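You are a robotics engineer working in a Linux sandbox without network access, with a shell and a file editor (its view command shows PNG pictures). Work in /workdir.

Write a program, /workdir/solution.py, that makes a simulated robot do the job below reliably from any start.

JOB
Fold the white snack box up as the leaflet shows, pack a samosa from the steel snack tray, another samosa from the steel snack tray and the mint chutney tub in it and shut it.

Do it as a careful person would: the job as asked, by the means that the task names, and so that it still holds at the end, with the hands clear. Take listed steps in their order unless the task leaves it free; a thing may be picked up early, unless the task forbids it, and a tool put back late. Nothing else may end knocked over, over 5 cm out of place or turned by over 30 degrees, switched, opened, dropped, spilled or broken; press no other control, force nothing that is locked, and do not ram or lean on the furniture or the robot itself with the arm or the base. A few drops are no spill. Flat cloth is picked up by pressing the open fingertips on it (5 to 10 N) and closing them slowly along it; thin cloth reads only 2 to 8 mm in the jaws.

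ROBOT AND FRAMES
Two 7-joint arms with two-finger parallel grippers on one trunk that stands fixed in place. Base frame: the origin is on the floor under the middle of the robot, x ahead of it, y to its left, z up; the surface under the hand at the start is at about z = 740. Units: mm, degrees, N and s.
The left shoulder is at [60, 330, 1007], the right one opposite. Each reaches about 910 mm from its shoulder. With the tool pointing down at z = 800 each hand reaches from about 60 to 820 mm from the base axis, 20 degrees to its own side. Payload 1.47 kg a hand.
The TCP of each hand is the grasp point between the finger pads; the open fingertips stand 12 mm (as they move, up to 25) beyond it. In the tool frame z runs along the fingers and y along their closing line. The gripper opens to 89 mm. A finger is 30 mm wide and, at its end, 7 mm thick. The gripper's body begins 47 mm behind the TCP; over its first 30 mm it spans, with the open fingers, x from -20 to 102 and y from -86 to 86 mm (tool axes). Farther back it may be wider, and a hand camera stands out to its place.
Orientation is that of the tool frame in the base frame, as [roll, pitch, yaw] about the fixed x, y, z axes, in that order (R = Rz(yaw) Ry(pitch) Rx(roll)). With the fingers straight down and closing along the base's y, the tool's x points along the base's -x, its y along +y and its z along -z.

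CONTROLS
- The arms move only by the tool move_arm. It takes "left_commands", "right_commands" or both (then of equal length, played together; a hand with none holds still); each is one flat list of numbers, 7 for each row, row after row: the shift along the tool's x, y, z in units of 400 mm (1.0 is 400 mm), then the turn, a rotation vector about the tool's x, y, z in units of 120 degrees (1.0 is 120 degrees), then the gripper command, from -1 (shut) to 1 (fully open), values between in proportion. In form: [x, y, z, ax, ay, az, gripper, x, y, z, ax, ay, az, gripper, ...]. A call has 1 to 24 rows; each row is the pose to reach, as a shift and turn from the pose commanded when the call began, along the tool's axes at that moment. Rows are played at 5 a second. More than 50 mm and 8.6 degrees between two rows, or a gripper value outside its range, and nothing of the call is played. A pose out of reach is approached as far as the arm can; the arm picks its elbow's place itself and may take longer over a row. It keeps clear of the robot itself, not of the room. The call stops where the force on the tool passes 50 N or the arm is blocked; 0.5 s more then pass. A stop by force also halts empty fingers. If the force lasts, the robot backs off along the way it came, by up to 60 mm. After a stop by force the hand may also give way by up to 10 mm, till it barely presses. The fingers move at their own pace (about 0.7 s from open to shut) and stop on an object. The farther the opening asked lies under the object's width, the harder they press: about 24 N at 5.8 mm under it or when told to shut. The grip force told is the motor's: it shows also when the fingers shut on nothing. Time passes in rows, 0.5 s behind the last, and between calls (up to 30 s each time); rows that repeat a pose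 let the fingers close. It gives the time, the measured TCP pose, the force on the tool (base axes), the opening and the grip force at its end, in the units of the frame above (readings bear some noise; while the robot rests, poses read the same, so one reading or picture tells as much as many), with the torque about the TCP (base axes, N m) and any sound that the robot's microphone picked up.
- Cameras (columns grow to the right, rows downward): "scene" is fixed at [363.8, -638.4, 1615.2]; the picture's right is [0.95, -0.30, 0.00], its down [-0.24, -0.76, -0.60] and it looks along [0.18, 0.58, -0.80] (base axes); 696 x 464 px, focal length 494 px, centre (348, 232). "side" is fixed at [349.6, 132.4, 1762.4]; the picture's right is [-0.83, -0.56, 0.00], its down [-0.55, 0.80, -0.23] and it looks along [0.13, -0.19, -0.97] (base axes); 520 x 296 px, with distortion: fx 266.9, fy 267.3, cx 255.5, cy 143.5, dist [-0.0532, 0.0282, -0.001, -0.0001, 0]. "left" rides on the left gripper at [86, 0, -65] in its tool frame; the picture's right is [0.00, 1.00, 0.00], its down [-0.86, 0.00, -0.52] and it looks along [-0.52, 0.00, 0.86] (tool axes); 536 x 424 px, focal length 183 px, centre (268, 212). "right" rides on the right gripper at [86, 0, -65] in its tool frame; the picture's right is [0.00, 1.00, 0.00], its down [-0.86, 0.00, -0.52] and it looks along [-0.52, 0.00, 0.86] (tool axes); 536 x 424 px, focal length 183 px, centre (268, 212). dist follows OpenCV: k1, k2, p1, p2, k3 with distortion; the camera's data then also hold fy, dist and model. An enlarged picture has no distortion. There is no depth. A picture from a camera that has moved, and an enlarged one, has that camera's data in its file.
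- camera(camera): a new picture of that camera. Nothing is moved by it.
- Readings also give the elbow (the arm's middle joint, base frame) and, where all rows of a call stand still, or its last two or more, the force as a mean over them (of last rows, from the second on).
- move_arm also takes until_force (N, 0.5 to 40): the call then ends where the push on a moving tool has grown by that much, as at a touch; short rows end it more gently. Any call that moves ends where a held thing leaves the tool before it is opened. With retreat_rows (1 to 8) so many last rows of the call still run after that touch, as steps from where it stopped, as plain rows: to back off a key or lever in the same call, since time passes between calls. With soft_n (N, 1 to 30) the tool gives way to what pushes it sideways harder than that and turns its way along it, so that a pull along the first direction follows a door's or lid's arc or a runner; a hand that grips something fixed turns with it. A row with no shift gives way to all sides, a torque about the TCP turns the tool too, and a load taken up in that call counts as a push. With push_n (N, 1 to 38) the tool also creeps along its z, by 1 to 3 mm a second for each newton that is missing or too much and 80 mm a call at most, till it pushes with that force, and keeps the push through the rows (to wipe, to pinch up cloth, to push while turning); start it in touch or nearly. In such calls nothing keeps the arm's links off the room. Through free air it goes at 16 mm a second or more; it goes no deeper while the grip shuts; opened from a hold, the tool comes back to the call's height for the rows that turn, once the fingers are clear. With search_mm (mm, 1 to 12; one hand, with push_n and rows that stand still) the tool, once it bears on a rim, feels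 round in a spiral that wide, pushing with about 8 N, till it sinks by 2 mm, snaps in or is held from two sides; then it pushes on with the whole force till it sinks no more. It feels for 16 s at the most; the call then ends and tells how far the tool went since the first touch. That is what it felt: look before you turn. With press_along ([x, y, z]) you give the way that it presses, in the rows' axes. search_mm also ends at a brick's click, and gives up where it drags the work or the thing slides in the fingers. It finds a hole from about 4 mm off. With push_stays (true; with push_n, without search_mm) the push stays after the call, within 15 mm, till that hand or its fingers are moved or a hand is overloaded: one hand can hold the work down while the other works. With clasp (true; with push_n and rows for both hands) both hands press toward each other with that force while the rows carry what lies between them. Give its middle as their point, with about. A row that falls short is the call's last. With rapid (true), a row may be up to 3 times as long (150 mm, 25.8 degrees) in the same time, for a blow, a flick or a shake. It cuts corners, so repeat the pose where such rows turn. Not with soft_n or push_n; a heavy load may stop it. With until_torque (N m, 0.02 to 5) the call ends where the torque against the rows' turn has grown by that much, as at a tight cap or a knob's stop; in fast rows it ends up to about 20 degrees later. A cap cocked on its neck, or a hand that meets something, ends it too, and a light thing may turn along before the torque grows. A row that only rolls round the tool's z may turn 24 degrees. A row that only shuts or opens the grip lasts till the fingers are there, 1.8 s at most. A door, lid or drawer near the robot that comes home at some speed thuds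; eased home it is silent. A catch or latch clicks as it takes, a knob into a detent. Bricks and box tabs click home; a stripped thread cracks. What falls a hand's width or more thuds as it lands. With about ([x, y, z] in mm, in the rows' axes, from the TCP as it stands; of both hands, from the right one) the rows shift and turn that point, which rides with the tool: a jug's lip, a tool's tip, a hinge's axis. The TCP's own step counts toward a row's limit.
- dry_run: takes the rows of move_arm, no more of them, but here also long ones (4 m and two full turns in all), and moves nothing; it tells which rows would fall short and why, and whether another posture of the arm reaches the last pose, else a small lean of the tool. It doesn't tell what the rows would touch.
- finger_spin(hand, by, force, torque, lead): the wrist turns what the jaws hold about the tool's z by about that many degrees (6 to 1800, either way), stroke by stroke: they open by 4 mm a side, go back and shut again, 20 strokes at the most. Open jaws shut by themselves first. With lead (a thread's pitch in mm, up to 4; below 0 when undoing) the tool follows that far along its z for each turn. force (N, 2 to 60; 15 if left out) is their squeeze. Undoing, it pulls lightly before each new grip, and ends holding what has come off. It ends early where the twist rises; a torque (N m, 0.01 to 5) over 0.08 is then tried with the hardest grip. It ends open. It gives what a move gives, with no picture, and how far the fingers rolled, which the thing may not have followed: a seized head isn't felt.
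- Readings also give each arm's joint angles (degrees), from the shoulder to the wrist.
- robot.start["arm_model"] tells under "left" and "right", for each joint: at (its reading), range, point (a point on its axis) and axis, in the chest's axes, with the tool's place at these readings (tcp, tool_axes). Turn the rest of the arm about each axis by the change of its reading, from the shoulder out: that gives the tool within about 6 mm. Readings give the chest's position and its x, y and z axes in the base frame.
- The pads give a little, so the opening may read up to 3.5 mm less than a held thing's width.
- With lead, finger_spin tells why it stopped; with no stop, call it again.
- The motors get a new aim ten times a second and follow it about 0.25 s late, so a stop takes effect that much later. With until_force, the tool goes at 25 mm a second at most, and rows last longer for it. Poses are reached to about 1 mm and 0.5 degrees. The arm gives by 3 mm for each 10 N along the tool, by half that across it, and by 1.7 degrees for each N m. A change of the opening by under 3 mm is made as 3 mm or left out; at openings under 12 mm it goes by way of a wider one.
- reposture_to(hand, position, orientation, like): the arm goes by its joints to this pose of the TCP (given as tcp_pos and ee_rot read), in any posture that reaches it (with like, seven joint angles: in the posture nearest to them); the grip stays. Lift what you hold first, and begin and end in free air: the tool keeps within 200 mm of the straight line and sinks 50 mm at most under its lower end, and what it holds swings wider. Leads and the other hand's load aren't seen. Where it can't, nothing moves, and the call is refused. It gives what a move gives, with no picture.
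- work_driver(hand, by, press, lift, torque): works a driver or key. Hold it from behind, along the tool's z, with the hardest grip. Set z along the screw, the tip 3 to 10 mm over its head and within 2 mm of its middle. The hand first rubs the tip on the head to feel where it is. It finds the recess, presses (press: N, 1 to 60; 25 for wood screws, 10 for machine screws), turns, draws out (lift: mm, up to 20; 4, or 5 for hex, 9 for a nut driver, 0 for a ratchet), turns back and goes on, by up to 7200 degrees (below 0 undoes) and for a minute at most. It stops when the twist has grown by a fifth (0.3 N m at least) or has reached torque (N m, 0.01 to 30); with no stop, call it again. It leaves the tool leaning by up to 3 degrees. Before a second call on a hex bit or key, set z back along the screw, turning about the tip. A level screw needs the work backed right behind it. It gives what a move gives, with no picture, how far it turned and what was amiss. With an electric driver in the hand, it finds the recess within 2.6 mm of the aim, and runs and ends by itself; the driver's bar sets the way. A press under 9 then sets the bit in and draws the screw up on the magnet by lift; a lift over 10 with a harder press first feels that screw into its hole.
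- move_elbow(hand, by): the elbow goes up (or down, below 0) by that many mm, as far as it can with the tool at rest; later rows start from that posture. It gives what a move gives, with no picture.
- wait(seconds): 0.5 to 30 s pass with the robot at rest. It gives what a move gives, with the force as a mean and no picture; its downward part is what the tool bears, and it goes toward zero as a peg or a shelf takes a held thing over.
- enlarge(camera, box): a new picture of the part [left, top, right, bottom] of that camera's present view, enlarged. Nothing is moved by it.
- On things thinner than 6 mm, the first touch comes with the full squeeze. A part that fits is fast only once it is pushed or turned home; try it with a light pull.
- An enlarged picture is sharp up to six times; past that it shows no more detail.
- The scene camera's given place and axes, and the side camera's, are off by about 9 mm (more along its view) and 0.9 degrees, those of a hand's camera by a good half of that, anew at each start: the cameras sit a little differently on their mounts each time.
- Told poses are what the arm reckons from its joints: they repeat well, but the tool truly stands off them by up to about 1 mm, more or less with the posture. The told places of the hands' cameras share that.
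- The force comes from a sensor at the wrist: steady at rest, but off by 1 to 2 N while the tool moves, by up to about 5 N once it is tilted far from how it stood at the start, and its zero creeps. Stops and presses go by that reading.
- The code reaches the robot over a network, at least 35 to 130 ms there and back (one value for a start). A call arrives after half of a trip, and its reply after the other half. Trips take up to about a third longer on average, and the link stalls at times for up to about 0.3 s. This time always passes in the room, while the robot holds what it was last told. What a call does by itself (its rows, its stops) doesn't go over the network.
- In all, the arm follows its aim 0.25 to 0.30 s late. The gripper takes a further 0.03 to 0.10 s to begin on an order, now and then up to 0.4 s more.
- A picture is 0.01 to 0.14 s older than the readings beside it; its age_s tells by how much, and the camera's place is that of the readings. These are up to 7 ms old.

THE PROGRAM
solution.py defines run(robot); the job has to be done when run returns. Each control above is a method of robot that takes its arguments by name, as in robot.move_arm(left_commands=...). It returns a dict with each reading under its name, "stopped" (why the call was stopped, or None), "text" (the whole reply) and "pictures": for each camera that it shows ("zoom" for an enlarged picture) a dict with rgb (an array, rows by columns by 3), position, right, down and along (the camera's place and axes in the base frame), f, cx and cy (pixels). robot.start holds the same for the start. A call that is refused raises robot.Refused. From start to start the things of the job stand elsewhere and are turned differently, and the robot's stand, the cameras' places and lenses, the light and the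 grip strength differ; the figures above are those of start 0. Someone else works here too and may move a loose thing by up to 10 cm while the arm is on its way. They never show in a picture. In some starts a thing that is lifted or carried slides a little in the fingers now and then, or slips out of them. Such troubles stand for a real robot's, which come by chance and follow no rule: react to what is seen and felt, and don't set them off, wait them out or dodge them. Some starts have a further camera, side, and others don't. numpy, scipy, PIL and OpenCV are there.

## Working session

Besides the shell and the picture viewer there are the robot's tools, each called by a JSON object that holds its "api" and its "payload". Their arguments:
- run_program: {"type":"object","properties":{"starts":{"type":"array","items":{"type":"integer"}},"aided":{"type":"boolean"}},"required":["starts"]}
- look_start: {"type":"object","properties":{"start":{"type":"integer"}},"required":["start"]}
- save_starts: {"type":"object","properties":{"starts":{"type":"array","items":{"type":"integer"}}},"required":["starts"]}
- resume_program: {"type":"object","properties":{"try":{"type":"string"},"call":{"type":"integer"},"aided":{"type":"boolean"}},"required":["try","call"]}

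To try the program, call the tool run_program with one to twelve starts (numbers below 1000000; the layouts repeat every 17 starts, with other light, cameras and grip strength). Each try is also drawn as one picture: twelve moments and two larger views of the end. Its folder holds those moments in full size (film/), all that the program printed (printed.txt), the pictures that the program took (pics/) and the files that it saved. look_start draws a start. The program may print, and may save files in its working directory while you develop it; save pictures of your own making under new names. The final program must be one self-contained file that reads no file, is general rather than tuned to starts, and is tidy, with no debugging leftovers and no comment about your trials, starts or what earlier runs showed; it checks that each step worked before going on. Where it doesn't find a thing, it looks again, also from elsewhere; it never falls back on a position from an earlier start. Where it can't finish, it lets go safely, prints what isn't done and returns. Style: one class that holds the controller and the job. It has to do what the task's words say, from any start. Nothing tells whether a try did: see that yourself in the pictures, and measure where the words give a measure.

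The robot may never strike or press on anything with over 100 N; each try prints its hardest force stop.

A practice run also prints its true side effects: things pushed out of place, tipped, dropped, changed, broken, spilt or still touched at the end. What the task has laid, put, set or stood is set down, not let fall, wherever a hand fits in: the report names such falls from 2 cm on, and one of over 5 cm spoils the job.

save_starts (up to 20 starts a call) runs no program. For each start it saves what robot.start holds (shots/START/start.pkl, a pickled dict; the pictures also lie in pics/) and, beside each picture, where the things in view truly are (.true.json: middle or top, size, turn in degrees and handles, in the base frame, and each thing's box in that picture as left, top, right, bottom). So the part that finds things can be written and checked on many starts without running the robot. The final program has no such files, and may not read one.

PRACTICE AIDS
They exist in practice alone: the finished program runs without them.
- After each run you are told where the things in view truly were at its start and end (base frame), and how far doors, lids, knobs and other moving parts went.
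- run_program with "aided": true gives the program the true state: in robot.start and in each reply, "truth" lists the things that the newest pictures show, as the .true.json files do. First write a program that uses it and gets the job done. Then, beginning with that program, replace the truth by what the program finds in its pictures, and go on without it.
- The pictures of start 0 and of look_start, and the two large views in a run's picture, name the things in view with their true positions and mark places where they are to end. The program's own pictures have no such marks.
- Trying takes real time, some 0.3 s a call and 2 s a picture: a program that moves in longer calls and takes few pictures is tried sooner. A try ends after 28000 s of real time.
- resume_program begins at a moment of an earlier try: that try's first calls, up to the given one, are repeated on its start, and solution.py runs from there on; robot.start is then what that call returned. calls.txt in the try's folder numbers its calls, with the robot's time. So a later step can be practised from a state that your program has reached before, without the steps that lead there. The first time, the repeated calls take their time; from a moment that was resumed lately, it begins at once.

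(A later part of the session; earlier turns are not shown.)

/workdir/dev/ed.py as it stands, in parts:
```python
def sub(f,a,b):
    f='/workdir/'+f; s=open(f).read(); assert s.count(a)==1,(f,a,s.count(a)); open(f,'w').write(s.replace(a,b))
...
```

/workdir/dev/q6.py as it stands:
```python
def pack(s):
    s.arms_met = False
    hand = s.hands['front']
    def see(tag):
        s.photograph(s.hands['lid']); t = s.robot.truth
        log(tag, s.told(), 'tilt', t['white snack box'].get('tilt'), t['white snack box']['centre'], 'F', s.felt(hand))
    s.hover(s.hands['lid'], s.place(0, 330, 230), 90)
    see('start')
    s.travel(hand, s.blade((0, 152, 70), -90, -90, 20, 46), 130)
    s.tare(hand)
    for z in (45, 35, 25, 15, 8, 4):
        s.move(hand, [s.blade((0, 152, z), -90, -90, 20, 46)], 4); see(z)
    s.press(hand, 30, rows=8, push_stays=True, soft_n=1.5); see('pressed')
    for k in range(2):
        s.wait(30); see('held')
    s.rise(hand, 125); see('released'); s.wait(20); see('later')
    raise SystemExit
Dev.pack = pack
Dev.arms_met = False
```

```bash
cd /workdir; cat src/p5.py src/p7.py src/end.py
```

```text
    # ------------------------------------------------------------------ making room

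    def laid(self, poses, points):
        """Where points of the box frame lie on the counter, for many poses (x, y, yaw) of the box."""
        x, y, c, s = points[:, 0] * self.handedness, points[:, 1], cos(poses[:, 2:]), sin(poses[:, 2:])
        return np.dstack([poses[:, :1] + c * x - s * y, poses[:, 1:2] + s * x + c * y])

    def room(self, field, poses, circles):
        """By how many mm these circles of the box frame stay within a map's free part, for many poses of the box."""
        return np.min(self.mapped(field, self.laid(poses, circles)) - circles[:, 2], axis=1, initial=np.inf)

    def reach(self, hand, poses, wrists):
        """By how many mm each pose of the box lets a hand's wrist go to these places (x, y, the camera's heading)."""
        spots, camera = self.laid(poses, wrists), poses[:, 2:] + 90 + (wrists[:, 2] - 90) * self.handedness
        out = spots - self.shoulder[hand][:2]
        distance, twist = np.linalg.norm(out, axis=2), wrap(camera - heading(out.T).T)
        to_other = np.linalg.norm(spots - self.shoulder[other_hand(hand)][:2], axis=2)
        return np.min([700 - distance, distance - 205, to_other - 235, 3 * (165 - abs(twist))], axis=(0, 2), initial=np.inf)

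    def elbow_room(self, poses):
        """By how many mm the wrist that pries up the near side clears the forearm of the hand that holds the floor."""
        holding, prying = self.laid(poses, vec([0, -55], [116, 5])).transpose(1, 0, 2)
        forearm = unit(self.shoulder[self.hands['front']][:2] - holding)
        along = np.sum((prying - holding) * forearm, axis=1, keepdims=True).clip(0)
        return np.linalg.norm(prying - holding - forearm * along, axis=1) - 110

    def margin(self, poses, stage):
        """By how many mm each pose of the box leaves a stage the room and the reach that it needs."""
        needs = NEEDS[stage]
        margins = [self.room(self.to_things, poses, needs.card), self.room(self.to_things, poses, needs.clear),
                   self.room(self.to_edge, poses, needs.card) + 35, self.room(self.to_edge, poses, needs.firm)]
        if stage == 'sides':
            margins.append(self.elbow_room(poses))
        return np.min(margins + [self.reach(hand, poses, getattr(needs, role)) for role, hand in self.hands.items()], axis=0)

    def better_pose(self, stage):
        """A pose of the box that suits this stage and more of the next ones than its present pose does, or None."""
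        here, ahead = self.state[POSE], list(NEEDS)[list(NEEDS).index(stage):]
        steps = np.arange(-168, 169, 8)
        moves = np.stack(np.meshgrid(steps, steps, np.arange(-48, 49, 4)), axis=-1).reshape(-1, 3)
        moves = moves[np.argsort(abs(moves).sum(axis=1))]
        if stage != next(iter(NEEDS)) and self.margin(here[None], stage)[0] >= 0:
            return None
        touching = min(self.room(self.to_things, here[None], NEEDS[stage].card)[0] - 3, 0)
        for part in (0.15, 0.3, 0.5, 0.75):
            moves = moves[self.room(self.to_things, here + moves * part, NEEDS[stage].card) >= touching]
        lasting = np.minimum.accumulate([self.margin(here + moves, name) for name in ahead])
        worth = 50 * (lasting >= 0) + 50 * (lasting >= 6) + np.clip(lasting, -40, 14)
        best = np.argmax(worth.sum(axis=0) + 9 * worth[0] - np.hypot(moves[:, 0], moves[:, 1]) / 8 - abs(moves[:, 2]) / 2)
        gained = np.sum(lasting[:, best] >= 0) > np.sum(lasting[:, 0] >= 0) or lasting[0, 0] < min(lasting[0, best] - 4, 0)
        return here + moves[best] if gained else None

    def poses_along(self, start, goal, pose_of):
        """The hand poses that pose_of() gives while the box is thought to go from one pose to another."""
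        known, poses = self.state[POSE].copy(), []
        for part in np.linspace(0, 1, 5):
            self.state[POSE] = start + (goal - start) * part
            poses.append(pose_of())
        self.state[POSE] = known
        return poses

    def side_grip(self, hand, poses):
        """How one open hand best bears on a flat side wall: so narrow a panel turns with the fingers."""
        def ease(grip):
            x, camera = grip
            return min(self.reach(hand, poses, vec([x, 0, camera])).min(),
                       self.room(self.to_edge, poses, vec([x, -45, 15], [x, 45, 15])).min(),
                       self.room(self.to_things, poses, vec([x + 86 * cos(camera), 0, 0])).min())

        x, camera = max(((x, camera) for x in (-124, 124) for camera in (0, 180)), key=ease)
        return {hand: ((x, 0, 2), camera, 89)}

    def drag(self, goal, alone=False):
        """Draw the open blank along under the fingertips of both hands, or of the lid's hand alone; it lags behind them."""
        here = self.state[POSE].copy()
        shift = (goal - here) * min(1, 130 / np.linalg.norm((goal - here) * (1, 1, 3)))
        ends = np.array([here - 0.15 * shift, here + 1.2 * shift])
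        grips = self.side_grip(self.hands['lid'], ends) if alone else {
            self.hands['front']: ((0, -130, 2), 180, 0), self.hands['lid']: ((0, 200, 2), 180, 0)}
        paths = {hand: self.poses_along(*ends, lambda: self.between(*grip)) for hand, grip in grips.items()}
        for hand, path in paths.items():
            self.travel(hand, (path[0][0] + 3 * UP, *path[0][1:]))
        force = 14 if alone else 9
        self.play({hand: [(None, None, None)] * 6 for hand in paths}, push_n=force)
        self.play({hand: [(vec(*p[:2], self.aim[hand][0][2]), r, w) for p, r, w in path] for hand, path in paths.items()}, 10, push_n=force)
        self.state[POSE] += shift
        for hand in paths:
            self.rise(hand, 125)

    def drag_from_tray(self, depth):
        """Draw the blank straight out from under the tray, while the other hand holds the tray down by its farther long rim."""
        hand, (middle, across, width) = self.hands['front'], self.tray
        rim = max((middle + way(across) * side * (width / 2 - 6) for side in (-1, 1)), key=lambda p: np.linalg.norm(p - self.place(0, 0, 0)))
        camera = min((across, across + 180), key=lambda angle: abs(wrap(angle - heading(rim - self.shoulder[hand]))))
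        self.travel(hand, (rim + 60 * UP, self.tool_axes(camera), 60))
        if not self.move(hand, [(rim + 22 * UP, None, None)], 4, until_force=4):
            raise Trouble("the tray's rim was not felt")
        self.press(hand, 14, push_stays=True)
        self.drag(self.state[POSE] + unit(middle - rim) * (depth + 12), alone=True)
        self.rise(hand, 125)

    def turn_round(self):
        """Turn a blank whose lid points at the tray, by the way that keeps it clear of things and well on the counter."""
        hand, wanted, card = self.hands['lid'], 90 + 90 * self.handedness, NEEDS['sides'].card[::2]
        if abs(wrap(self.state[POSE][2] - wanted)) < 60:
            return
        axes = np.arange(200, 760, 20), -self.handedness * np.arange(-160, 760, 20), np.arange(0, 360, 7.5)
        grid = np.stack(np.meshgrid(*axes, indexing='ij'), axis=-1)
        poses = grid.reshape(-1, 3)
        room = np.min([self.room(self.to_things, poses, card), self.room(self.to_edge, poses, card) + 75,
                       220 - abs(np.linalg.norm(poses[:, :2] - self.shoulder[hand][:2], axis=1) - 470)], axis=0)
        toll = (1 + np.maximum(35 - room, 0) ** 2 / 50).reshape(grid.shape[:3])
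        to_go, turned = np.full(toll.shape, np.inf), abs(wrap(grid[..., 2] - wanted)) < 20
        to_go[turned] = -np.min([self.margin(grid[turned], stage) for stage in NEEDS], axis=0).clip(None, 10)
        for _ in range(120):
            to_go = np.minimum(to_go, ndimage.minimum_filter(to_go, 3, mode=('nearest', 'nearest', 'wrap')) + toll)
        self.hover(self.hands['front'], self.supply + 200 * UP)
        for _ in range(14):
            self.inspect(hand, 70)
            shifts = grid - self.state[POSE]
            shifts[..., 2] = wrap(shifts[..., 2])
            distance = np.linalg.norm(shifts * (1, 1, 3), axis=-1)
            start = node = np.unravel_index(np.argmin(distance), distance.shape)
            for _ in range(4):
                around = [tuple((node + np.array(step) - 1) % toll.shape) for step in np.ndindex(3, 3, 3)]
                node = min(around, key=lambda near: to_go[near] + 0.01 * np.sum(np.subtract(near, node) != 0))
            if turned[start] and distance[node] < 60:
                return
            self.drag(self.state[POSE] + shifts[node], alone=True)
        raise Trouble('the blank would not turn round')

    def pull(self, goal):
        """Slide the box along by its locked front wall."""
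        hand = self.hands['front']
        self.travel(hand, self.between((0, -77.3, 36), 180, 36))
        self.move(hand, [(None, None, 0)] * 2)
        self.move(hand, self.poses_along(self.state[POSE].copy(), goal, lambda: self.between((0, -77.3, 33), 180, 0))[1:], 12)
        self.state[POSE] = goal
        self.move(hand, [(None, None, 36)] * 2)
        self.rise(hand, 125)

    def release(self):
        if self.holding:
            hand, self.holding = self.holding.hand, None
            self.rise(hand, 125)

    def park(self, hand):
        y, camera = (-200, -90) if hand == self.hands['front'] else (340, 90)
        self.hover(hand, self.place(0, y, 190), camera, 150)

    def get_ready(self, stage):
        """Bring the box to where a stage can be done, and pin it down with the hand that the stage leaves free."""
        hold = NEEDS[stage].hold
        if self.holding and self.holding.hold == hold and self.margin(self.state[None, POSE], stage)[0] >= 0:
            return
        self.release()
        self.turn_round()
        role, y, force, lean = hold or ('front', -70, 0, 0)
        hand = self.hands[role]
        for _ in range(6):
            self.park(other_hand(hand))
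            self.inspect(hand, y + (-30 if role == 'front' else 30))
            under_tray = -self.room(self.to_tray, self.state[None, POSE], NEEDS[stage].card)[0]
            if stage == 'sides' and under_tray > 4:
                self.drag_from_tray(under_tray)
            elif (goal := self.better_pose(stage)) is None:
                break
            elif self.angle('front wall') > 80:
                self.pull(goal)
            else:
                self.drag(goal)
        else:
            raise Trouble('the box would not slide to where there is room')
        if self.margin(self.state[None, POSE], stage)[0] < -12:
            raise Trouble('there is no room for this on the counter')
        if hold:
            side = -90 if role == 'front' else 90
            if self.arms_met:
                self.travel(hand, self.blade((0, y, 150), side, side, lean, 46))
                self.reposture(hand, *self.aim[hand][:2], swivel=35)
            self.travel(hand, self.blade((0, y, 62), side, side, lean, 46))
            if self.move(hand, [self.blade((0, y, 5), side, side, lean, 46)], 5, until_force=4):
                raise Trouble('something is in the way of the hand that holds the box')
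            self.tare(hand)
            self.holding = SimpleNamespace(hand=hand, hold=hold, at=self.in_box(self.aim[hand][0]))
            self.press(hand, force, rows=8, push_stays=True, soft_n=1.5)
            if self.felt(hand)[2] < force / 2:
                raise Trouble('the box is not held down')

    # ------------------------------------------------------------------ packing

    def look_down(self, hand, spot):
        """A picture from over this spot of the counter."""
        out = unit((spot - self.shoulder[hand]) * (1, 1, 0))
        self.hover(hand, vec(*(spot - 50 * out)[:2], COUNTER + 190), height=190)
        return self.photograph(hand)

    def in_slot(self, snack, kind, slot):
        """Whether a snack lies in this place in the box, out of the way of the lid's wings and flap."""
        points = self.in_box(snack.points)
        return (snack.kind == kind and np.linalg.norm(self.in_box(snack.middle)[:2] - slot) < 22
                and abs(points[:, 0]).max() < 86 and points[:, 1].min() > -58 and points[:, 1].max() < 70)

    def grasp(self, hand, snack, others):
        """The best pose for the open hand round a snack, with its width between the pads and the hand's nod."""
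        choices = []
        for closing in snack.closings:
            across, camera = way(closing), closing - 90 * self.handedness
            extent = (snack.points - snack.middle) @ across
            width, middle = np.ptp(extent), snack.middle + across * (extent.max() + extent.min()) / 2
            opening = min(width + 15, 89)
            fingers = np.array([middle + across * side * (opening / 2 + back) + way(camera) * along
                                for side in (-1, 1) for back in (0, 8) for along in (-15, 0, 15)])
            to_walls = abs(np.max(abs(self.in_box(fingers)[:, :2]) - (96, 78), axis=1)) - 3
            to_others = [np.linalg.norm(other.points[::5, None] - fingers, axis=2).min() for other in others]
            room = min(snack.to_rim(fingers).min() + 3, to_walls.min(), *to_others, 6)
            for nod in range(0, -36, -7):
                axes = self.tool_axes(camera, nod)
                position = middle + UP * (9 - 15 * sin(nod)) - axes[:, 2] * tip_length(width)
                twist = abs(self.twist(hand, position, axes)[0])
                if 205 < np.hypot(*(position - 247 * axes[:, 2] - self.shoulder[hand])[:2]) < 698 and twist < 155:
                    turning = Rotation.from_matrix(self.aim[hand][1].T @ axes).magnitude()
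                    choices.append((room + nod / 7 - twist / 90 - turning, (position, axes, opening), width, nod))
                    break
        if not choices:
            raise Trouble(f'the {snack.kind} is out of reach')
        return max(choices, key=lambda choice: choice[0])[1:]

    def reach_for(self, hand, kind, filled):
        """Find a loose snack of this kind and bring the open hand over it, looking again till it stays put."""
        def loose(view, near):
            snacks = self.snacks_in(view)
            fitting = [s for s in snacks if s.kind == kind and not any(self.in_slot(s, *slot) for slot in filled)]
            snack = min(fitting, key=lambda s: np.linalg.norm(s.middle - near), default=None)
            return snack, [other for other in snacks if other is not snack]

        box = self.place(0, 0, 0)
        for spot in [self.supply, (self.supply + box) / 2, box] + [self.supply + 150 * way(angle) for angle in (0, 180, 90, -90)]:
            snack, others = loose(self.look_down(hand, spot), self.shoulder[hand])
            for lift in (75, 75, 140, 75, 140) if snack else ():
                (position, axes, opening), _, _ = self.grasp(hand, snack, others)
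                self.move(hand, self.route(hand, (position + lift * UP, axes, opening), 125) + [(None, None, None)])
                seen = loose(self.photograph(hand), snack.middle)
                if seen[0]:
                    snack, others = seen
                    choice = self.grasp(hand, snack, others)
                    if np.linalg.norm(choice[0][0] - position) < 6 and np.trace(axes.T @ choice[0][1]) > 2.97:
                        return choice
        raise Trouble(f'no {kind} was found')

    def gripping(self, hand):
        return self.reading[f'{hand}_grip_force'] > 1

    def pick(self, hand, pose, width):
        """Go down round a snack and close in small steps, so that it is held without being dented."""
        self.move(hand, [(pose[0] + 35 * UP, *pose[1:])], 15)
        self.move(hand, [pose], 5, until_force=4)
        if self.aim[hand][0][2] - pose[0][2] < 5:
            for opening in np.arange(width + 2, width - 10, -0.7):
                self.move(hand, [(None, None, opening + 4)] * 2)
                self.move(hand, [(None, None, opening)] * 3)
                if self.reading[f'{hand}_grip_force'] > 3:
                    self.carrying = hand
                    return True
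        self.move(hand, [(None, None, pose[2])] * 2)
        return False

    def set_down(self, hand, lowest):
        """Lower what the hand holds till it touches, at most to this height of the TCP, and let go."""
        for _ in range(3):
            self.move(hand, [(vec(*self.aim[hand][0][:2], lowest), None, None)], 4, until_force=2)
            if self.aim[hand][0][2] < lowest + 16:
                break
        self.move(hand, [(None, None, self.aim[hand][2] + 12)] * 2)
        self.carrying = None

    def carry(self, hand, slot, width, nod):
        """Take the snack in the hand to its slot, round the open lid if that is in between."""
        def over(x, y, z):
            return *self.between((x, y, z), 180, width, max(nod, -21))[:2], self.aim[hand][2]

        x, y, _ = self.in_box(self.aim[hand][0])
        detour = [(215, max(y, 360))] * bool(y > 80 and x < 150) + [(215, 14)] * bool(y > 80)
        self.move(hand, [(self.aim[hand][0] + 30 * UP, None, None)], 8)
        for spot in detour + [slot]:
            if not self.gripping(hand) or self.move(hand, self.route(hand, over(*spot, 82), 100), 25):
                return
        if not self.still_there(hand):
            self.move(hand, [over(0, 0, 180)], 25)
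            if not self.locate(self.photograph(hand)):
                raise Trouble('the box was lost from sight')
            self.move(hand, self.route(hand, over(*slot, 82), 100), 25)
        if self.gripping(hand):
            self.set_down(hand, over(*slot, 3 - 15 * sin(max(nod, -21)))[0][2])

    def pack(self):
        """Put the snacks in their slots one by one; what has slipped or lies askew is found and taken again."""
        hand = self.hands['front']
        self.park(other_hand(hand))
        for _ in range(12):
            view = self.look_down(hand, self.place(0, 0, 0))
            if not self.locate(view):
                raise Trouble('the box was lost from sight')
            snacks = self.snacks_in(view)
            filled = [slot for slot in SLOTS if any(self.in_slot(snack, *slot) for snack in snacks)]
            if len(filled) == len(SLOTS):
                return
            kind, slot = next(slot for slot in SLOTS if slot not in filled)
            pose, width, nod = self.reach_for(hand, kind, filled)
            if self.pick(hand, pose, width):
                self.carry(hand, slot, width, nod)
                self.carrying = None
        raise Trouble('the snacks would not stay in their places')

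    # ------------------------------------------------------------------ the job

    def withdraw(self):
        """Set down what is carried, and take both hands up and off the box; together, if one is in the other's way."""
        if self.carrying:
            self.sync(self.carrying)
            self.set_down(self.carrying, COUNTER + 24)
        for hand in sorted(HANDS, key=lambda hand: bool(self.holding) and hand == self.holding.hand):
            self.sync(hand)
            self.move(hand, [(self.aim[hand][0] + 3 * UP, None, max(self.aim[hand][2], 30))] * 2)
            try:
                self.rise(hand, 190)
            except Trouble:
                self.play({either: [(self.aim[either][0] + 150 * UP, None, None)] for either in HANDS})
            if self.holding and hand != self.holding.hand:
                self.park(hand)
        self.holding = None

    def do(self, stage):
        """Do a stage; after a mishap, look afresh and go on from what is seen."""
        work = {
            'sides': lambda: [self.fold(f'{side} side') for side in ('near', 'far')],
            'back ears': lambda: [self.turn_ear(side, 'back') for side in ('far', 'near')],
            'front ears': lambda: [self.turn_ear(side, 'front') for side in ('far', 'near')],
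            'front wall': self.fold_front, 'back wall': self.raise_back, 'packing': self.pack, 'lid': self.shut,
        }.get(stage, lambda: self.fold(stage))
        for tries_left in (2, 1, 0):
            try:
                self.get_ready(stage)
                work()
                return
            except Trouble as trouble:
                if not tries_left:
                    raise
                print(f'{stage}: {trouble}; trying again')
                self.withdraw()

    def run(self):
        left = list(NEEDS)
        try:
            self.survey()
            while left:
                self.do(left[0])
                left.pop(0)
            print('The box is folded, packed and shut.')
        except (Trouble, self.robot.Refused) as trouble:
            print(f'Stopped: {trouble}. Not done: {", ".join(left)}.')
        try:
            self.withdraw()
        except (Trouble, self.robot.Refused) as trouble:
            print(f'The hands could not be taken clear: {trouble}.')


def run(robot):
    Packer(robot).run()
```

```bash
cd /workdir; cat src/p6.py; cat dev/mk3.py; cat dev/mk2.sh; cat dev/tr.sh; cat dev/ed.py
```

```text
    # ------------------------------------------------------------------ folding

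    def beside(self, crease, away, camera):
        """Poses of a blade that works on a panel: by its distance beyond the crease, its height, lean and shift along y."""
        def at(beyond, z, lean=0, shift=0, push=away + 180):
            return self.blade(vec(crease[0], crease[1] + shift, z) + beyond * way(away), push, camera, lean)
        return at

    def pry(self, hand, at, away, length, top):
        """Press against a flat panel's cut edge and swing it up by friction. Gives how far out of place the edge was met."""
        inward = -self.direction(away)
        self.travel(hand, at(length + 5, 4, 12))
        for _ in range(6):
            self.tare(hand)
            self.move(hand, [at(length + 5, -4, 12)], 1, until_force=2.5)
            self.press(hand, 5, inward, rows=7)
            offset = self.measured(hand)[0] - at(length, 0, 12)[0]
            error, ground = -offset @ inward, offset[2]
            arc = [at(error + (length - 2) * cos(a), ground + (length - a / 22.5) * sin(a), 12) for a in range(0, top + 1, 5)]
            caught = abs(error) < 6
            for part, step in ((arc[:4], 1.2), (arc[4:], 2)):
                if caught:
                    self.move(hand, part, step)
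                    caught = -self.felt(hand) @ inward > 1
            height = self.measured(hand)[0][2] - at(0, 0, 12)[0][2]
            if caught:
                self.move(hand, [at(length * cos(top) + 10, height, 12), at(length + 5, height - 5, 12)], 8)
                self.settle(hand, [at(length + 5, 10, 12)])
                return error - 0.8
            self.move(hand, [at(length + 9, height + 3, 12)], 8)
            self.settle(hand, [at(length + 7, 6, 12)])
            self.move(hand, [at(length + 5, 4, 12)])
        raise Trouble('a panel could not be pried off the counter')

    def fold(self, name):
        """Fold a side, a wing or the flap so that it rests at its angle."""
        crease, shift, length, top, (low, high) = FOLDS[name]
        hand, away, target = self.hands['lid'], PANELS[name][2], (low + high) / 2
        at = self.beside(crease, away, 90 if name == 'flap' else 180)
        view_at = 100 if 'side' in name else 262
        changing = [name] + [other for other in NAMES if PANELS[other][0] == name]
        self.inspect(hand, view_at, *changing)
        bent = False
        for _ in range(6):
            rest = self.angle(name)
            if low <= rest <= high:
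                return
            if rest > high:
                self.travel(hand, at(-28, length - 8, 0, shift, away))
                self.move(hand, [at((length - 4) * cos(target) - 1, length - 8, 0, shift, away)], 4)
                self.wait(1)
                self.move(hand, [at(-20, length - 8, 0, shift, away)], 8)
                low = FOLDS[name][4][0] - 2
            else:
                if rest < 60:
                    error = self.pry(hand, at, away, length, 30) if rest < 12 else self.travel(hand, at(length + 5, 10, 12)) or 0
                    self.move(hand, [at(length + 2, 2, 12, shift / 3)], 8)
                    self.move(hand, [at(error + 0.5 + length * cos(a), length * sin(a) - 12, np.interp(a, (25, 60), (12, 4)), shift / 3)
                                     for a in range(15, 61, 5)], 3)
                else:
                    self.travel(hand, at(length * cos(rest) + 14, 0.64 * length, 4, shift))
                    top = min(top + (target - rest) * 1.3 * bent, 174)
                reach = 0.67 * length
                path = [at(beyond * length, z * length, 0, shift) for beyond, z in ((0.25, 0.64), (0, 0.6), (-0.43, 0.52), (-0.6, 0.4))]
                deepest = at(-reach, 1 - (1 + reach * sin(top)) / cos(top), 0, shift)
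                self.move(hand, path + [deepest], 7)
                self.wait(3)
                for _ in range(4):
                    held_off = self.measured(hand)[0][2] - deepest[0][2]
                    if held_off > 1:
                        self.move(hand, [(self.aim[hand][0] - UP * min(held_off / 2, 2.5), None, None)], 1)
                    self.wait(1.5)
                    if held_off <= 1:
                        break
                self.move(hand, path[:1:-1] + [at(-6, 0.62 * length, 0, shift), at(29, length + 10, 4, shift)], 15)
                bent = True
            self.state[[CREASE[other] for other in changing]] = [target] + [-28] * (len(changing) - 1)
            self.inspect(hand, view_at, *changing)
        raise Trouble(f'the {name} would not stay at its angle')

    def turn_ear(self, side, end):
        """Turn an ear in, and squeeze it toward its side wall so that it stays there."""
        name, sx, sy = f'{side} {end} ear', 1 if side == 'near' else -1, 1 if end == 'back' else -1
        hand, gap = self.hands['lid' if end == 'back' else 'front'], 22.5

        def at(x, y, z, opening):
            return self.pad((sx * x, sy * y, z), 90 + 90 * sx, 90 * sy, opening)

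        self.inspect(hand, 100 * sy, name)
        for attempt in range(4):
            rest = self.angle(name)
            if 86 <= rest <= 104:
                return
            if rest < 20:
                self.travel(hand, at(72, 124, 10, 60 + max(0, -rest - 25)), 100)
                self.move(hand, [at(38, 124, 10, 60), at(24, 120, 10, 60), at(12, 112, 10, 60)], 10)
                self.move(hand, [at(30, 135, 14, 60), at(35, 160, 20, 50), at(105, 158, 32, 30), at(100, 132, 32, 30)], 25)
            else:
                self.travel(hand, at(103, 145, 32, 30), 100)
                gap = max(gap - (90 - rest) * 1.4 * (attempt > 0 and rest > 70), 12)
            path = [at(106 - 36 * sin(a), 92 + 36 * cos(a), 32, 24 + a / 5) for a in range(30, 91, 15)]
            self.move(hand, path + [at(68, 80, 32, 32), at(69, 62, 32, 28), at(97 - gap, 50, 32, gap)], 10)
            self.wait(4)
            self.move(hand, [at(68, 60, 32, 29), at(68, 80, 32, 29), at(68, 96, 40, 29), at(68, 100, 70, 29)], 15)
            self.state[CREASE[name]] = 90
            self.inspect(hand, 100 * sy, name)
        raise Trouble(f'the {name} would not stay turned in')

    @staticmethod
    def on_inner_wall(wall, hook, distance):
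        """The y and z of a point on the inner wall's outer face, with the front wall raised and the rest hooked over."""
        def out(angle):
            return vec(-cos(angle), sin(angle))

        top = np.interp(hook, (0, 30, 90, 165), (0, 13, 14, 90))
        return vec(-79.6, 1) + 56.2 * out(wall) + 4.7 * out(wall + top) + distance * out(wall + hook) + out(wall + hook - 90)

    def raise_front(self, hand):
        """Pry up the inner wall, and push on it till the front wall has risen with it."""
        at = self.beside((0, -137.5), -90, -90)
        error = self.pry(hand, at, -90, 56, 60)

        def blade(y, z):
            return at(error - 137.5 - y, z)

        self.move(hand, [blade(-198, 8)], 8)
        self.move(hand, [blade(*(self.on_inner_wall(0, hook, 53) - (0.5, 14))) for hook in range(25, 76, 10)], 3)
        angles = np.concatenate([np.linspace(a, b, 5)[1:] for a, b in (((0, 75), (5, 90)), ((5, 90), (40, 92)), ((40, 92), (78, 92)))])
        self.move(hand, [blade(*self.on_inner_wall(wall, hook, 39)) for wall, hook in angles], 5)
        self.wait(3)
        self.move(hand, [blade(-75, 80), blade(-110, 85), blade(-150, 75)], 10)
        self.state[FRONT] = 42, 2, 46

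    def roll_front(self, hand):
        """Roll the inner wall over the ears with one finger while the other backs the front wall, and pinch both together."""
        def pose(wall, hook):
            total = wall + hook
            y, z = self.on_inner_wall(wall, hook, 32) - vec(6, 1.5) * np.interp(total, (185, 200), (1, 0))
            lean = np.interp(total, (210, 260), (-20, 0))
            behind = -79.6 - 56.2 * cos(wall) - np.interp(total, (160, 195), (18, 1.5))
            return self.pad((0, y, z), 90, 180, 40 if total < 120 else max(0, (y - behind) / cos(lean)), lean)

        hooked = self.angle('wall top') + self.angle('inner wall')
        keys = [(44, 51), (60, 75), (75, 92), (85, 100), (90, 110), (90, 125), (90, 140), (90, 155), (90, 170)]
        keys = [(wall, max(hook, min(hooked, 170 - wall) * (hooked > 70))) for wall, hook in keys]
        first = pose(*keys[0])
        self.travel(hand, (first[0] - 33 * (self.direction(90) * sin(sum(keys[0])) + UP * cos(sum(keys[0]))), *first[1:]), 100)
        self.move(hand, [first], 6)
        self.state[FRONT] = 52, 44, 70
        self.tare(hand)
        for a, b in zip(keys, keys[1:]):
            self.move(hand, [pose(*angles) for angles in np.linspace(a, b, 5)[1:]], 4)
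            if np.linalg.norm(self.felt(hand)) > 25:
                raise Trouble('the inner wall has caught on something')
        self.move(hand, [self.between((0, -77, 24), 180, 0)] * 3, 3)

    def lock_front(self, hand):
        """Push the wall's top down with the crook of the fingers till both tabs click into the floor.

        The hand leans, so that the inner pad guides the wall; a pinch under little load draws tabs that miss over their slots.
        """
        def at(z):
            return self.swung(self.between((0, -78.5, z), 180, 12, -42), (0, -78.5, z + 40), UP, way(90), 7)

        self.move(hand, [self.between((0, -77, 24), 180, 12)] * 3 + [at(30)])
        self.move(hand, [at(23)], 3)
        for force, opening in ((8, 12), (18, 12), (28, 12), (8, 0), (30, 12), (5, 0), (34, 12), (3, 0), (38, 12)):
            self.press(hand, force, opening=opening, push_stays=True)
            if self.clicks >= 2 and force > 20:
                break
        self.move(hand, [(self.aim[hand][0] + 10 * UP, None, 30)] * 3)
        self.rise(hand, 110)

    def fold_front(self):
        hand = self.hands['front']
        self.inspect(hand, -100)
        for _ in range(5):
            if self.angle('front wall') > 80:
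                return
            if self.angle('front wall') < 20:
                self.raise_front(hand)
            else:
                self.clicks = 0
                self.roll_front(hand)
                self.lock_front(hand)
                if self.clicks >= 2:
                    self.state[FRONT] = 90, 89, 91
                    return
            self.inspect(hand, -130, 'front wall', 'inner wall')
        raise Trouble('the front wall would not lock')

    def swung(self, pose, pivot, start, toward, angle):
        """A pose turned about a point of the box frame, in the sense from one of its directions toward another."""
        axes, centre = self.frame()[1], self.place(*pivot)
        rotation = turn(np.cross(axes @ start, axes @ toward), angle)
        return centre + rotation @ (pose[0] - centre), rotation @ pose[1], pose[2]

    def behind_lid(self, angle):
        """The blade's pose for pushing the lid from behind; from 90 degrees on the back wall stands and the lid swings alone."""
        def out(angle):
            return vec(0, cos(angle), sin(angle))

        if angle < 60:
            point = vec(0, 79.6, 1) + 208 * out(angle) - 24 * out(60)
        else:
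            point = vec(0, 79.6, 1) + 56 * out(min(angle, 90)) + np.interp(angle, (90, 180), (127, 121)) * out(angle) + out(angle - 90)
        return self.blade(np.maximum(point, (0, -np.inf, 18)), -90, 90, np.interp(angle, (168, 180), (-30, -10)))

    def raise_back(self):
        """Lift the lid by a wing, so that the back wall's crease gives first, then push both upright."""
        hand = self.hands['lid']

        def at(angle, up=22, opening=0):
            pose = self.between((-92.5, 225, 1 + up), 90, opening, 35)
            pose = self.swung(pose, (-92.5, 0, 1), UP, way(0), self.angle('far wing') - 90)
            return self.swung(pose, (0, 79.6, 1), way(90), UP, angle)

        self.inspect(hand, 262)
        if self.angle('back wall') < 10:
            self.travel(hand, at(0, 66, 36), 110)
            self.move(hand, [at(0, 22, 36)], 15)
            self.move(hand, [at(0)])
            if self.reading[f'{hand}_grip_width'] < 0.8:
                raise Trouble('the wing is not between the fingers')
            self.move(hand, [at(angle) for angle in range(5, 66, 5)], 10)
            self.wait(2)
            self.move(hand, [at(angle) for angle in (55, 45, 35, 28, 22)], 12)
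            self.move(hand, [at(22, 22, 36)])
            self.move(hand, [at(22, 75, 36)], 20)
            self.state[CREASE['back wall']] = 22
        self.travel(hand, self.blade((0, 305, 18), -90, 90, -30), 190)
        self.move(hand, [self.behind_lid(angle) for angle in range(10, 91, 5)], 12)
        self.wait(3)
        self.move(hand, [self.behind_lid(angle) for angle in range(85, 9, -5)] + [self.blade((0, 305, 18), -90, 90, -30)], 20)
        self.state[CREASE['back wall']] = 32
        self.release()
        self.park(hand)
        self.inspect(self.hands['front'], 20, 'back wall')
        if self.angle('back wall') < 15:
            raise Trouble('the back wall has not risen')

    def swing_lid(self):
        """Swing the lid over. The other hand's fingers first keep the box from sliding, then turn the flap in behind the front wall."""
        hand, guide = self.hands['lid'], self.hands['front']

        def in_front(y, z):
            return self.blade((0, y, z), 90, -90, -18, 40)

        self.travel(guide, in_front(-100, 75))
        if not self.still_there(guide) or self.move(guide, [in_front(-100, 40)], 5, until_force=4):
            raise Trouble('the box has moved')
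        self.move(guide, [in_front(-81, 40)], 8)
        self.travel(hand, self.blade((0, 305, 18), -90, 90, -30), 190)
        self.tare(hand)
        self.move(hand, [self.behind_lid(angle) for angle in range(10, 146, 5)], 16)
        self.move(guide, [in_front(-115, 42), in_front(-115, 84)], 20)
        self.state[LID] = 48, 42
        for angle, y, z in ((150, -115, 84), (158, -115, 84), (158, -65, 84), (162, -67.5, 74), (166, -69.5, 66)):
            self.play({hand: [self.behind_lid(angle)], guide: [in_front(y, z)]}, 5)
            if np.linalg.norm(self.felt(hand)) > 10:
                self.move(hand, [self.behind_lid(a) for a in range(angle, 9, -5)], 16)
                raise Trouble('the lid has caught on something')
        self.move(guide, [in_front(-85, 72), in_front(-170, 90)], 15)

    def shut(self):
        """Bring the lid down, press it home and see that it stays there."""
        hand, guide = self.hands['lid'], self.hands['front']
        self.swing_lid()
        for forces in ((5, 10, 18), (5, 12, 24)):
            self.move(hand, [self.behind_lid(angle) for angle in (172, 176, 180)], 8)
            for force in forces:
                self.press(hand, force, self.aim[hand][1][:, 2], push_stays=True)
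            self.wait(5)
            self.move(hand, [self.behind_lid(angle) for angle in range(175, 135, -5)], 10)
            self.park(hand)
            self.wait(8)
            self.hover(guide, self.place(0, -130, 190), -90)
            view = self.photograph(guide)
            self.state[LID] = 89, 91
            if not self.locate(view) or self.search_crease(view, 'lid') < 45 or self.state[LID].sum() < 160:
                break
            if self.state[LID].sum() > 175:
                return
            self.park(guide)
            self.travel(hand, self.behind_lid(150), 150)
        self.state[LID] = 48, 42
        raise Trouble('the lid has sprung open')
"""python3 dev/mk3.py [cheat] [stop=STAGE] [from=TRY:STAGE] [extra=file]"""
import sys,glob,pickle,zlib,base64,re,ast,numpy as np
src=''.join(open(f).read() for f in sorted(glob.glob('/workdir/src/p[1-9].py')))+open('/workdir/dev/h.py').read()
for a in sys.argv[1:]:
    k,_,v=a.partition('=')
    if k=='cheat': src+='\nCHEAT=True\n'
    if k=='stop': src+=f'\nSTOP={v.replace("_"," ")!r}\n'
    if k=='extra': src+='\n'+open('/workdir/dev/'+v).read()
    if k=='from':
        t,st=v.split(':'); d=f'/workdir/runs/{t}'
        ck=pickle.load(open(f'{d}/ck_{st}.pkl','rb'))
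        for key in list(ck):
            if key in('do','survey'): del ck[key]
        ck['reading']={k:v for k,v in ck['reading'].items() if k not in('pictures','truth')}
        for key in('to_edge','to_things','to_tray'): ck[key]=ck[key].round(1).astype(np.float32)
        st=st.replace('_',' '); n=int(re.search(f'== {st} call (\\d+)',open(d+'/log.txt').read()).group(1))
        src+=f'\nCHECKPOINT=({st!r},{n},{base64.b64encode(zlib.compress(pickle.dumps(ck))).decode()!r})\n'
        print('resume',t,'call',n)
ast.parse(src); open('/workdir/solution.py','w').write(src)
cd /workdir; cat src/p[1-9].py "$@" > solution.py; python3 -c "import ast;ast.parse(open('solution.py').read())"
cd /workdir; d=$(ls -d runs/* | tail -1); cat $d/trace.txt | cut -d' ' -f1,5- | sed 's/|| .* front:/front:/; s/@.*,[-0-9]*//; s/| r [^|]*j\[[^]]*\]//; s/j\[[^]]*\]//' | cut -c1-200 | tail -n +${1:-3}
def sub(f,a,b):
    f='/workdir/'+f; s=open(f).read(); assert s.count(a)==1,(f,a,s.count(a)); open(f,'w').write(s.replace(a,b))
def between(f,a,z,b):
    f='/workdir/'+f; s=open(f).read(); assert s.count(a)==1,(f,a,s.count(a)); i=s.index(a); j=s.index(z,i+len(a)) if z else len(s); open(f,'w').write(s[:i]+b+s[j:])
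```

{"api": "resume_program", "payload": {"try": "074_start59", "call": 263, "aided": true}}

```text
start 59: the program crashed; ended at 561 s after 0 calls; force stops 0; side effects: none; picture: runs/088_start59/film.png
truly, at the start (base frame, mm): white snack box middle [407.0, -139.0, 741.0], turned 172.0 degrees; samosa middle [629.0, 284.0, 754.0], turned -180.0 degrees; white snack box inside top [407.0, -140.0, 742.0], turned 172.0 degrees; samosa middle [623.0, 200.0, 754.0], turned -130.0 degrees; mint chutney tub middle [605.0, 114.0, 756.0], turned 172.0 degrees; steel snack tray middle [617.0, 203.0, 746.0], turned 172.0 degrees; roti cloth middle [506.0, 531.0, 753.0], its own corners [[430.0, 536.0, 741.0], [506.0, 578.0, 741.0], [632.0, 582.0, 741.0], [519.0, 481.0, 741.0]], 30% lying open; white snack box left side middle [530.0, -155.0, 741.0], turned to 0.0 degrees (shut 90.0, open 0.0); white snack box front wall middle [422.0, -32.0, 741.0], turned to -0.0 degrees (shut 90.0, open 0.0); white snack box left front ear middle [544.0, -50.0, 741.0], turned to -0.0 degrees (shut 90.0, open 0.0); white snack box wall top middle [426.0, -2.0, 741.0], turned to -0.0 degrees (shut 90.0, open 0.0); white snack box back wall middle [393.0, -245.0, 741.0], turned to -0.0 degrees (shut 90.0, open 0.0); white snack box left back ear middle [516.0, -261.0, 741.0], turned to 0.0 degrees (shut 90.0, open 0.0); white snack box inner wall middle [430.0, 28.0, 741.0], turned to -0.0 degrees (shut 90.0, open 0.0); white snack box right side middle [284.0, -122.0, 741.0], turned to 0.0 degrees (shut 90.0, open 0.0); white snack box right front ear middle [299.0, -16.0, 741.0], turned to -0.0 degrees (shut 90.0, open 0.0)
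truly, at the end (base frame, mm): white snack box middle [423.0, -156.0, 741.0], turned -179.0 degrees; samosa middle [629.0, 284.0, 754.0], turned -180.0 degrees; white snack box inside top [423.0, -157.0, 742.0], turned -179.0 degrees; samosa middle [623.0, 200.0, 754.0], turned -130.0 degrees; mint chutney tub middle [605.0, 114.0, 756.0], turned 172.0 degrees; white snack box lid flap middle [426.0, -404.0, 869.0], turned to 85.6 degrees (shut 90.0, open 0.0); white snack box wall top middle [422.0, -78.0, 797.0], turned to 90.2 degrees (shut 90.0, open 0.0); white snack box left back ear middle [491.0, -233.0, 769.0], turned to 89.3 degrees (shut 90.0, open 0.0); white snack box right back ear middle [357.0, -234.0, 769.0], turned to 89.3 degrees (shut 90.0, open 0.0); white snack box inner wall middle [422.0, -81.0, 769.0], turned to 89.1 degrees (shut 90.0, open 0.0); white snack box left side middle [519.0, -155.0, 769.0], turned to 89.3 degrees (shut 90.0, open 0.0); white snack box front wall middle [422.0, -76.0, 769.0], turned to 89.5 degrees (shut 90.0, open 0.0); white snack box right side middle [327.0, -157.0, 769.0], turned to 90.0 degrees (shut 90.0, open 0.0); white snack box lid middle [425.0, -349.0, 809.0], turned to -0.7 degrees (shut 90.0, open 0.0); white snack box back wall middle [424.0, -259.0, 756.0], turned to 31.3 degrees (shut 90.0, open 0.0); white snack box left front ear middle [489.0, -78.0, 769.0], turned to 89.6 degrees (shut 90.0, open 0.0)
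truly, parts that move: white snack box left side turns from 90 (shut) to 0 (open) degrees: 0 at the start, 0 to 157.7 on the way, 89.3 at the end; white snack box front wall turns from 90 (shut) to 0 (open) degrees: -0 at the start, -0.1 to 90.5 on the way, 89.5 at the end; white snack box left front ear turns from 90 (shut) to 0 (open) degrees: -0 at the start, -58.7 to 154.3 on the way, 89.6 at the end; white snack box wall top turns from 90 (shut) to 0 (open) degrees: -0 at the start, -0 to 91.3 on the way, 90.2 at the end; white snack box back wall turns from 90 (shut) to 0 (open) degrees: -0 at the start, -0.2 to 65.6 on the way, 31.3 at the end; white snack box left back ear turns from 90 (shut) to 0 (open) degrees: 0 at the start, -58.6 to 153.8 on the way, 89.3 at the end; white snack box inner wall turns from 90 (shut) to 0 (open) degrees: -0 at the start, -0 to 138.3 on the way, 89.1 at the end; white snack box right side turns from 90 (shut) to 0 (open) degrees: 0 at the start, 0 to 156 on the way, 90 at the end
Traceback (most recent call last):
  File "solution.py", line 1572, in run
    b.run()
    ~~~~~^^
  File "solution.py", line 1556, in run
    super().run()
    ~~~~~~~~~~~^^
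  File "solution.py", line 1448, in run
    self.do(left[0])
    ~~~~~~~^^^^^^^^^
  File "solution.py", line 1567, in <lambda>
    b.do = lambda st: do(st) if order.index(st) >= order.index(stage) else None
                      ~~^^^^
  File "solution.py", line 1550, in do
    pickle.dump(keep, open(f'ck_{stage.replace(" ", "_")}.pkl', 'wb'))
    ~~~~~~~~~~~^^^^^^^^^^^^^^^^^^^^^^^^^^^^^^^^^^^^^^^^^^^^^^^^^^^^^^^
AttributeError: Can't get local object 'run.<locals>.<lambda>'
```

```bash
cd /workdir; cat dev/h.py; ls runs | tail -5
```

```text
# ---------------------------------------------------------------- development harness
import pickle, sys, base64, zlib, traceback
np.set_printoptions(precision=1, suppress=True, linewidth=200)
CHEAT = False
STOP = None
CHECKPOINT = None
VERBOSE = ()
SHORT = {n: {'lid': 'lid', 'flap': 'flap', 'wall top': 'top', 'inner wall': 'inn', 'front wall': 'front', 'back wall': 'back'}.get(n) or ''.join(w[0] for w in n.split()).upper() for n in NAMES}

LOG = open('log.txt', 'w')
say = print
def log(*a): say(*a, file=LOG, flush=True)
def print(*a, **k):
    say(*a, **k)
    if not k: log(*a)


class Spy:
    def __init__(s, robot):
        s.r, s.start, s.Refused, s.n, s.truth, s.things, s.pics = robot, robot.start, robot.Refused, 0, {}, [], 0
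        s.take(robot.start); s.log = open('trace.txt', 'w'); s.owner = None

    def take(s, r):
        if r.get('truth'):
            s.things = r['truth']
        for t in r.get('truth') or []:
            s.truth[t['name'].replace('white snack box ', '')] = t

    def __getattr__(s, name):
        def call(**k):
            s.n += 1
            r = getattr(s.r, name)(**k); s.take(r)
            chain = '>'.join(f.name for f in traceback.extract_stack()[:-1] if f.name in dir(Packer) and f.name not in ('run', 'do', 'play', 'move'))
            b = s.owner
            line = f'{s.n} {r.get("time", 0):.0f}s {chain} {name}'
            if 'left_tcp_pos' in r and name != 'camera' and b is not None:
                for h in HANDS:
                    if h + '_commands' in k or k.get('hand') == h or name == 'wait' or np.linalg.norm(r[h + '_force']) > 6:
                        R = Rotation.from_euler('xyz', r[h + '_ee_rot'], degrees=True).as_matrix()
                        line += f' | {h[0]} {b.in_box(np.array(r[h + "_tcp_pos"]) + R[:, 2] * tip_length(r[h + "_grip_width"]))} F{np.array(r[h + "_force"]) @ b.frame()[1]} w{r[h + "_grip_width"]:.1f}/{r[h + "_grip_force"]:.0f} j{np.array(r[h + "_joint angles"])[[2, 6]].round()}'
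                line += ' ' + b.told()
            line += ''.join(' !! ' + l for l in r['text'].splitlines() if l.startswith('heard') or 'short' in l) + (' STOP ' + r['stopped'] if r.get('stopped') else '')
            print(line, file=s.log, flush=True)
            return r
        return call


class Dev(Packer):
    def true_state(s):
        T = s.robot.truth
        if 'white snack box' not in T: return None
        st = s.state.copy(); b = T['white snack box']
        st[POSE] = *b['centre'][:2], st[2] + wrap(b['yaw'] - st[2])
        for n in NAMES[1:]:
            a, c = ('right', 'left') if s.handedness > 0 else ('left', 'right')
            k = n.replace('near', a).replace('far', c).replace('flap', 'lid flap').replace('wing', 'lid wing')
            if k in T: st[CREASE[n]] = T[k]['now']
        return st

    def told(s):
        t = s.true_state()
        return '' if t is None else '|| ' + ' '.join(f'{SHORT[n]}:{t[CREASE[n]]:.0f}' for n in NAMES[1:] if abs(t[CREASE[n]]) > .9) + ' @%.0f,%.0f,%.0f' % tuple(t[POSE])

    def photograph(s, hand):
        reply = s.note(s.robot.camera(camera=hand))
        v = s.prepare(hand, reply['pictures'][hand])
        s.robot.pics += 1; v.number = s.robot.n
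        pickle.dump(dict(hand=hand, picture=reply['pictures'][hand], tcp=s.measured(hand), tcps={h: s.measured(h) for h in HANDS}, state=s.state.copy(), truth=s.true_state(), things=s.robot.things,
                         handedness=s.handedness, carrying=s.carrying, tint=s.tint), open(f'v{s.robot.n:04d}.pkl', 'wb'))
        return v

    def locate(s, view, creases=()):
        ok = super().locate(view, creases); t = s.true_state()
        d = pickle.load(open(f'v{view.number:04d}.pkl', 'rb')); d['creases'] = creases; d['result'] = s.state.copy(); pickle.dump(d, open(f'v{view.number:04d}.pkl', 'wb'))
        if t is None:
            log(f'  #{view.number} {s.reading["time"]:.0f}s', ok, s.state[POSE], *[f'{SHORT[n]}:{s.angle(n):.0f}' for n in creases]); return ok
        e = s.state - t
        log(f'  #{view.number} {s.reading["time"]:.0f}s', '' if ok else 'FAILED', e[POSE], *[f'{SHORT[n]}:{t[CREASE[n]]:.0f}({e[CREASE[n]]:+.0f})' for n in NAMES[1:] if n in creases or abs(e[CREASE[n]]) > 4])
        if CHEAT:
            if not ok or abs(e[POSE]).max() > 2.5: s.state[POSE] = t[POSE]
            s.state[3:] = t[3:]
            return True
        return ok

    def better_pose(s, stage):
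        g = super().better_pose(stage)
        if g is not None: log('  move by', g - s.state[POSE], np.array([s.margin(g[None], n)[0] for n in NEEDS]).round())
        return g

    def do(s, stage):
        keep = {k: v for k, v in vars(s).items() if k not in ('robot',)}
        pickle.dump(keep, open(f'ck_{stage.replace(" ", "_")}.pkl', 'wb'))
        log(f'== {stage} call {s.robot.n} t {s.reading["time"]:.0f}', s.told())
        if stage == STOP: raise SystemExit
        super().do(stage)

    def run(s):
        super().run()
        print('END', s.reading['time'], s.told())


def run(robot):
    spy = Spy(robot)
    if CHECKPOINT:
        stage, n, blob = CHECKPOINT
        b = Dev.__new__(Dev); vars(b).update(pickle.loads(zlib.decompress(base64.b64decode(blob)))); b.robot = spy; spy.n = n
        b.survey = lambda: None
        do = b.do; order = list(NEEDS)
        b.do = lambda st: do(st) if order.index(st) >= order.index(stage) else None
    else:
        b = Dev(spy)
    spy.owner = b
    try:
        b.run()
    except SystemExit:
        pass
084_start112
085_start106
086_start106
087_start106
088_start59
```

```bash
cd /workdir; python3 - <<'E'
import sys; sys.path.insert(0,'dev')
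from ed import *
sub('dev/h.py',"if k not in ('robot',)}","if k not in ('robot', 'do', 'survey')}")
E
python3 dev/mk3.py from=074_start59:packing extra=q6.py
```

```text
resume 074_start59 call 263
```

{"api": "resume_program", "payload": {"try": "074_start59", "call": 263, "aided": true}}

```text
start 59: the program ran to its end; ended at 665 s after 29 calls; force stops 0; side effects: none; picture: runs/089_start59/film.png
truly, at the start (base frame, mm): white snack box middle [407.0, -139.0, 741.0], turned 172.0 degrees; samosa middle [629.0, 284.0, 754.0], turned -180.0 degrees; white snack box inside top [407.0, -140.0, 742.0], turned 172.0 degrees; samosa middle [623.0, 200.0, 754.0], turned -130.0 degrees; mint chutney tub middle [605.0, 114.0, 756.0], turned 172.0 degrees; steel snack tray middle [617.0, 203.0, 746.0], turned 172.0 degrees; roti cloth middle [506.0, 531.0, 753.0], its own corners [[430.0, 536.0, 741.0], [506.0, 578.0, 741.0], [632.0, 582.0, 741.0], [519.0, 481.0, 741.0]], 30% lying open; white snack box left side middle [530.0, -155.0, 741.0], turned to 0.0 degrees (shut 90.0, open 0.0); white snack box front wall middle [422.0, -32.0, 741.0], turned to -0.0 degrees (shut 90.0, open 0.0); white snack box left front ear middle [544.0, -50.0, 741.0], turned to -0.0 degrees (shut 90.0, open 0.0); white snack box wall top middle [426.0, -2.0, 741.0], turned to -0.0 degrees (shut 90.0, open 0.0); white snack box back wall middle [393.0, -245.0, 741.0], turned to -0.0 degrees (shut 90.0, open 0.0); white snack box left back ear middle [516.0, -261.0, 741.0], turned to 0.0 degrees (shut 90.0, open 0.0); white snack box inner wall middle [430.0, 28.0, 741.0], turned to -0.0 degrees (shut 90.0, open 0.0); white snack box right side middle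 [284.0, -122.0, 741.0], turned to 0.0 degrees (shut 90.0, open 0.0); white snack box right front ear middle [299.0, -16.0, 741.0], turned to -0.0 degrees (shut 90.0, open 0.0)
truly, at the end (base frame, mm): white snack box middle [422.0, -161.0, 775.0], turned -180.0 degrees; samosa middle [629.0, 284.0, 754.0], turned -180.0 degrees; white snack box inside top [422.0, -163.0, 775.0], turned -180.0 degrees; samosa middle [623.0, 200.0, 754.0], turned -130.0 degrees; mint chutney tub middle [605.0, 114.0, 756.0], turned 172.0 degrees; white snack box lid middle [424.0, -365.0, 741.0], turned to -0.9 degrees (shut 90.0, open 0.0); white snack box back wall middle [423.0, -261.0, 741.0], turned to 25.6 degrees (shut 90.0, open 0.0); white snack box left back ear middle [490.0, -243.0, 767.0], turned to 88.4 degrees (shut 90.0, open 0.0); white snack box right back ear middle [356.0, -244.0, 767.0], turned to 88.3 degrees (shut 90.0, open 0.0); white snack box left lid wing middle [514.0, -369.0, 763.0], turned to 96.1 degrees (shut 90.0, open 0.0); white snack box right lid wing middle [334.0, -370.0, 763.0], turned to 96.2 degrees (shut 90.0, open 0.0); white snack box lid flap middle [425.0, -443.0, 765.0], turned to 85.4 degrees (shut 90.0, open 0.0); white snack box left side middle [519.0, -172.0, 800.0], turned to 89.3 degrees (shut 90.0, open 0.0); white snack box right side middle [327.0, -174.0, 800.0], turned to 89.9 degrees (shut 90.0, open 0.0); white snack box wall top middle [422.0, -114.0, 858.0], turned to 90.0 degrees (shut 90.0, open 0.0); white snack box inner wall middle [422.0, -105.0, 832.0], turned to 89.3 degrees (shut 90.0, open 0.0)
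truly, parts that move: white snack box left side turns from 90 (shut) to 0 (open) degrees: 0 at the start, 0 to 89.3 on the way, 89.3 at the end; white snack box front wall turns from 90 (shut) to 0 (open) degrees: -0 at the start, -0 to 89.5 on the way, 89.5 at the end; white snack box left front ear turns from 90 (shut) to 0 (open) degrees: -0 at the start, -0 to -0 on the way, -0 at the end; white snack box wall top turns from 90 (shut) to 0 (open) degrees: -0 at the start, -0 to 90.2 on the way, 90 at the end; white snack box back wall turns from 90 (shut) to 0 (open) degrees: -0 at the start, -0 to 31.3 on the way, 25.6 at the end; white snack box left back ear turns from 90 (shut) to 0 (open) degrees: 0 at the start, 0 to 89.3 on the way, 88.4 at the end; white snack box inner wall turns from 90 (shut) to 0 (open) degrees: -0 at the start, -0 to 89.3 on the way, 89.3 at the end; white snack box right side turns from 90 (shut) to 0 (open) degrees: 0 at the start, 0 to 90 on the way, 89.9 at the end
```

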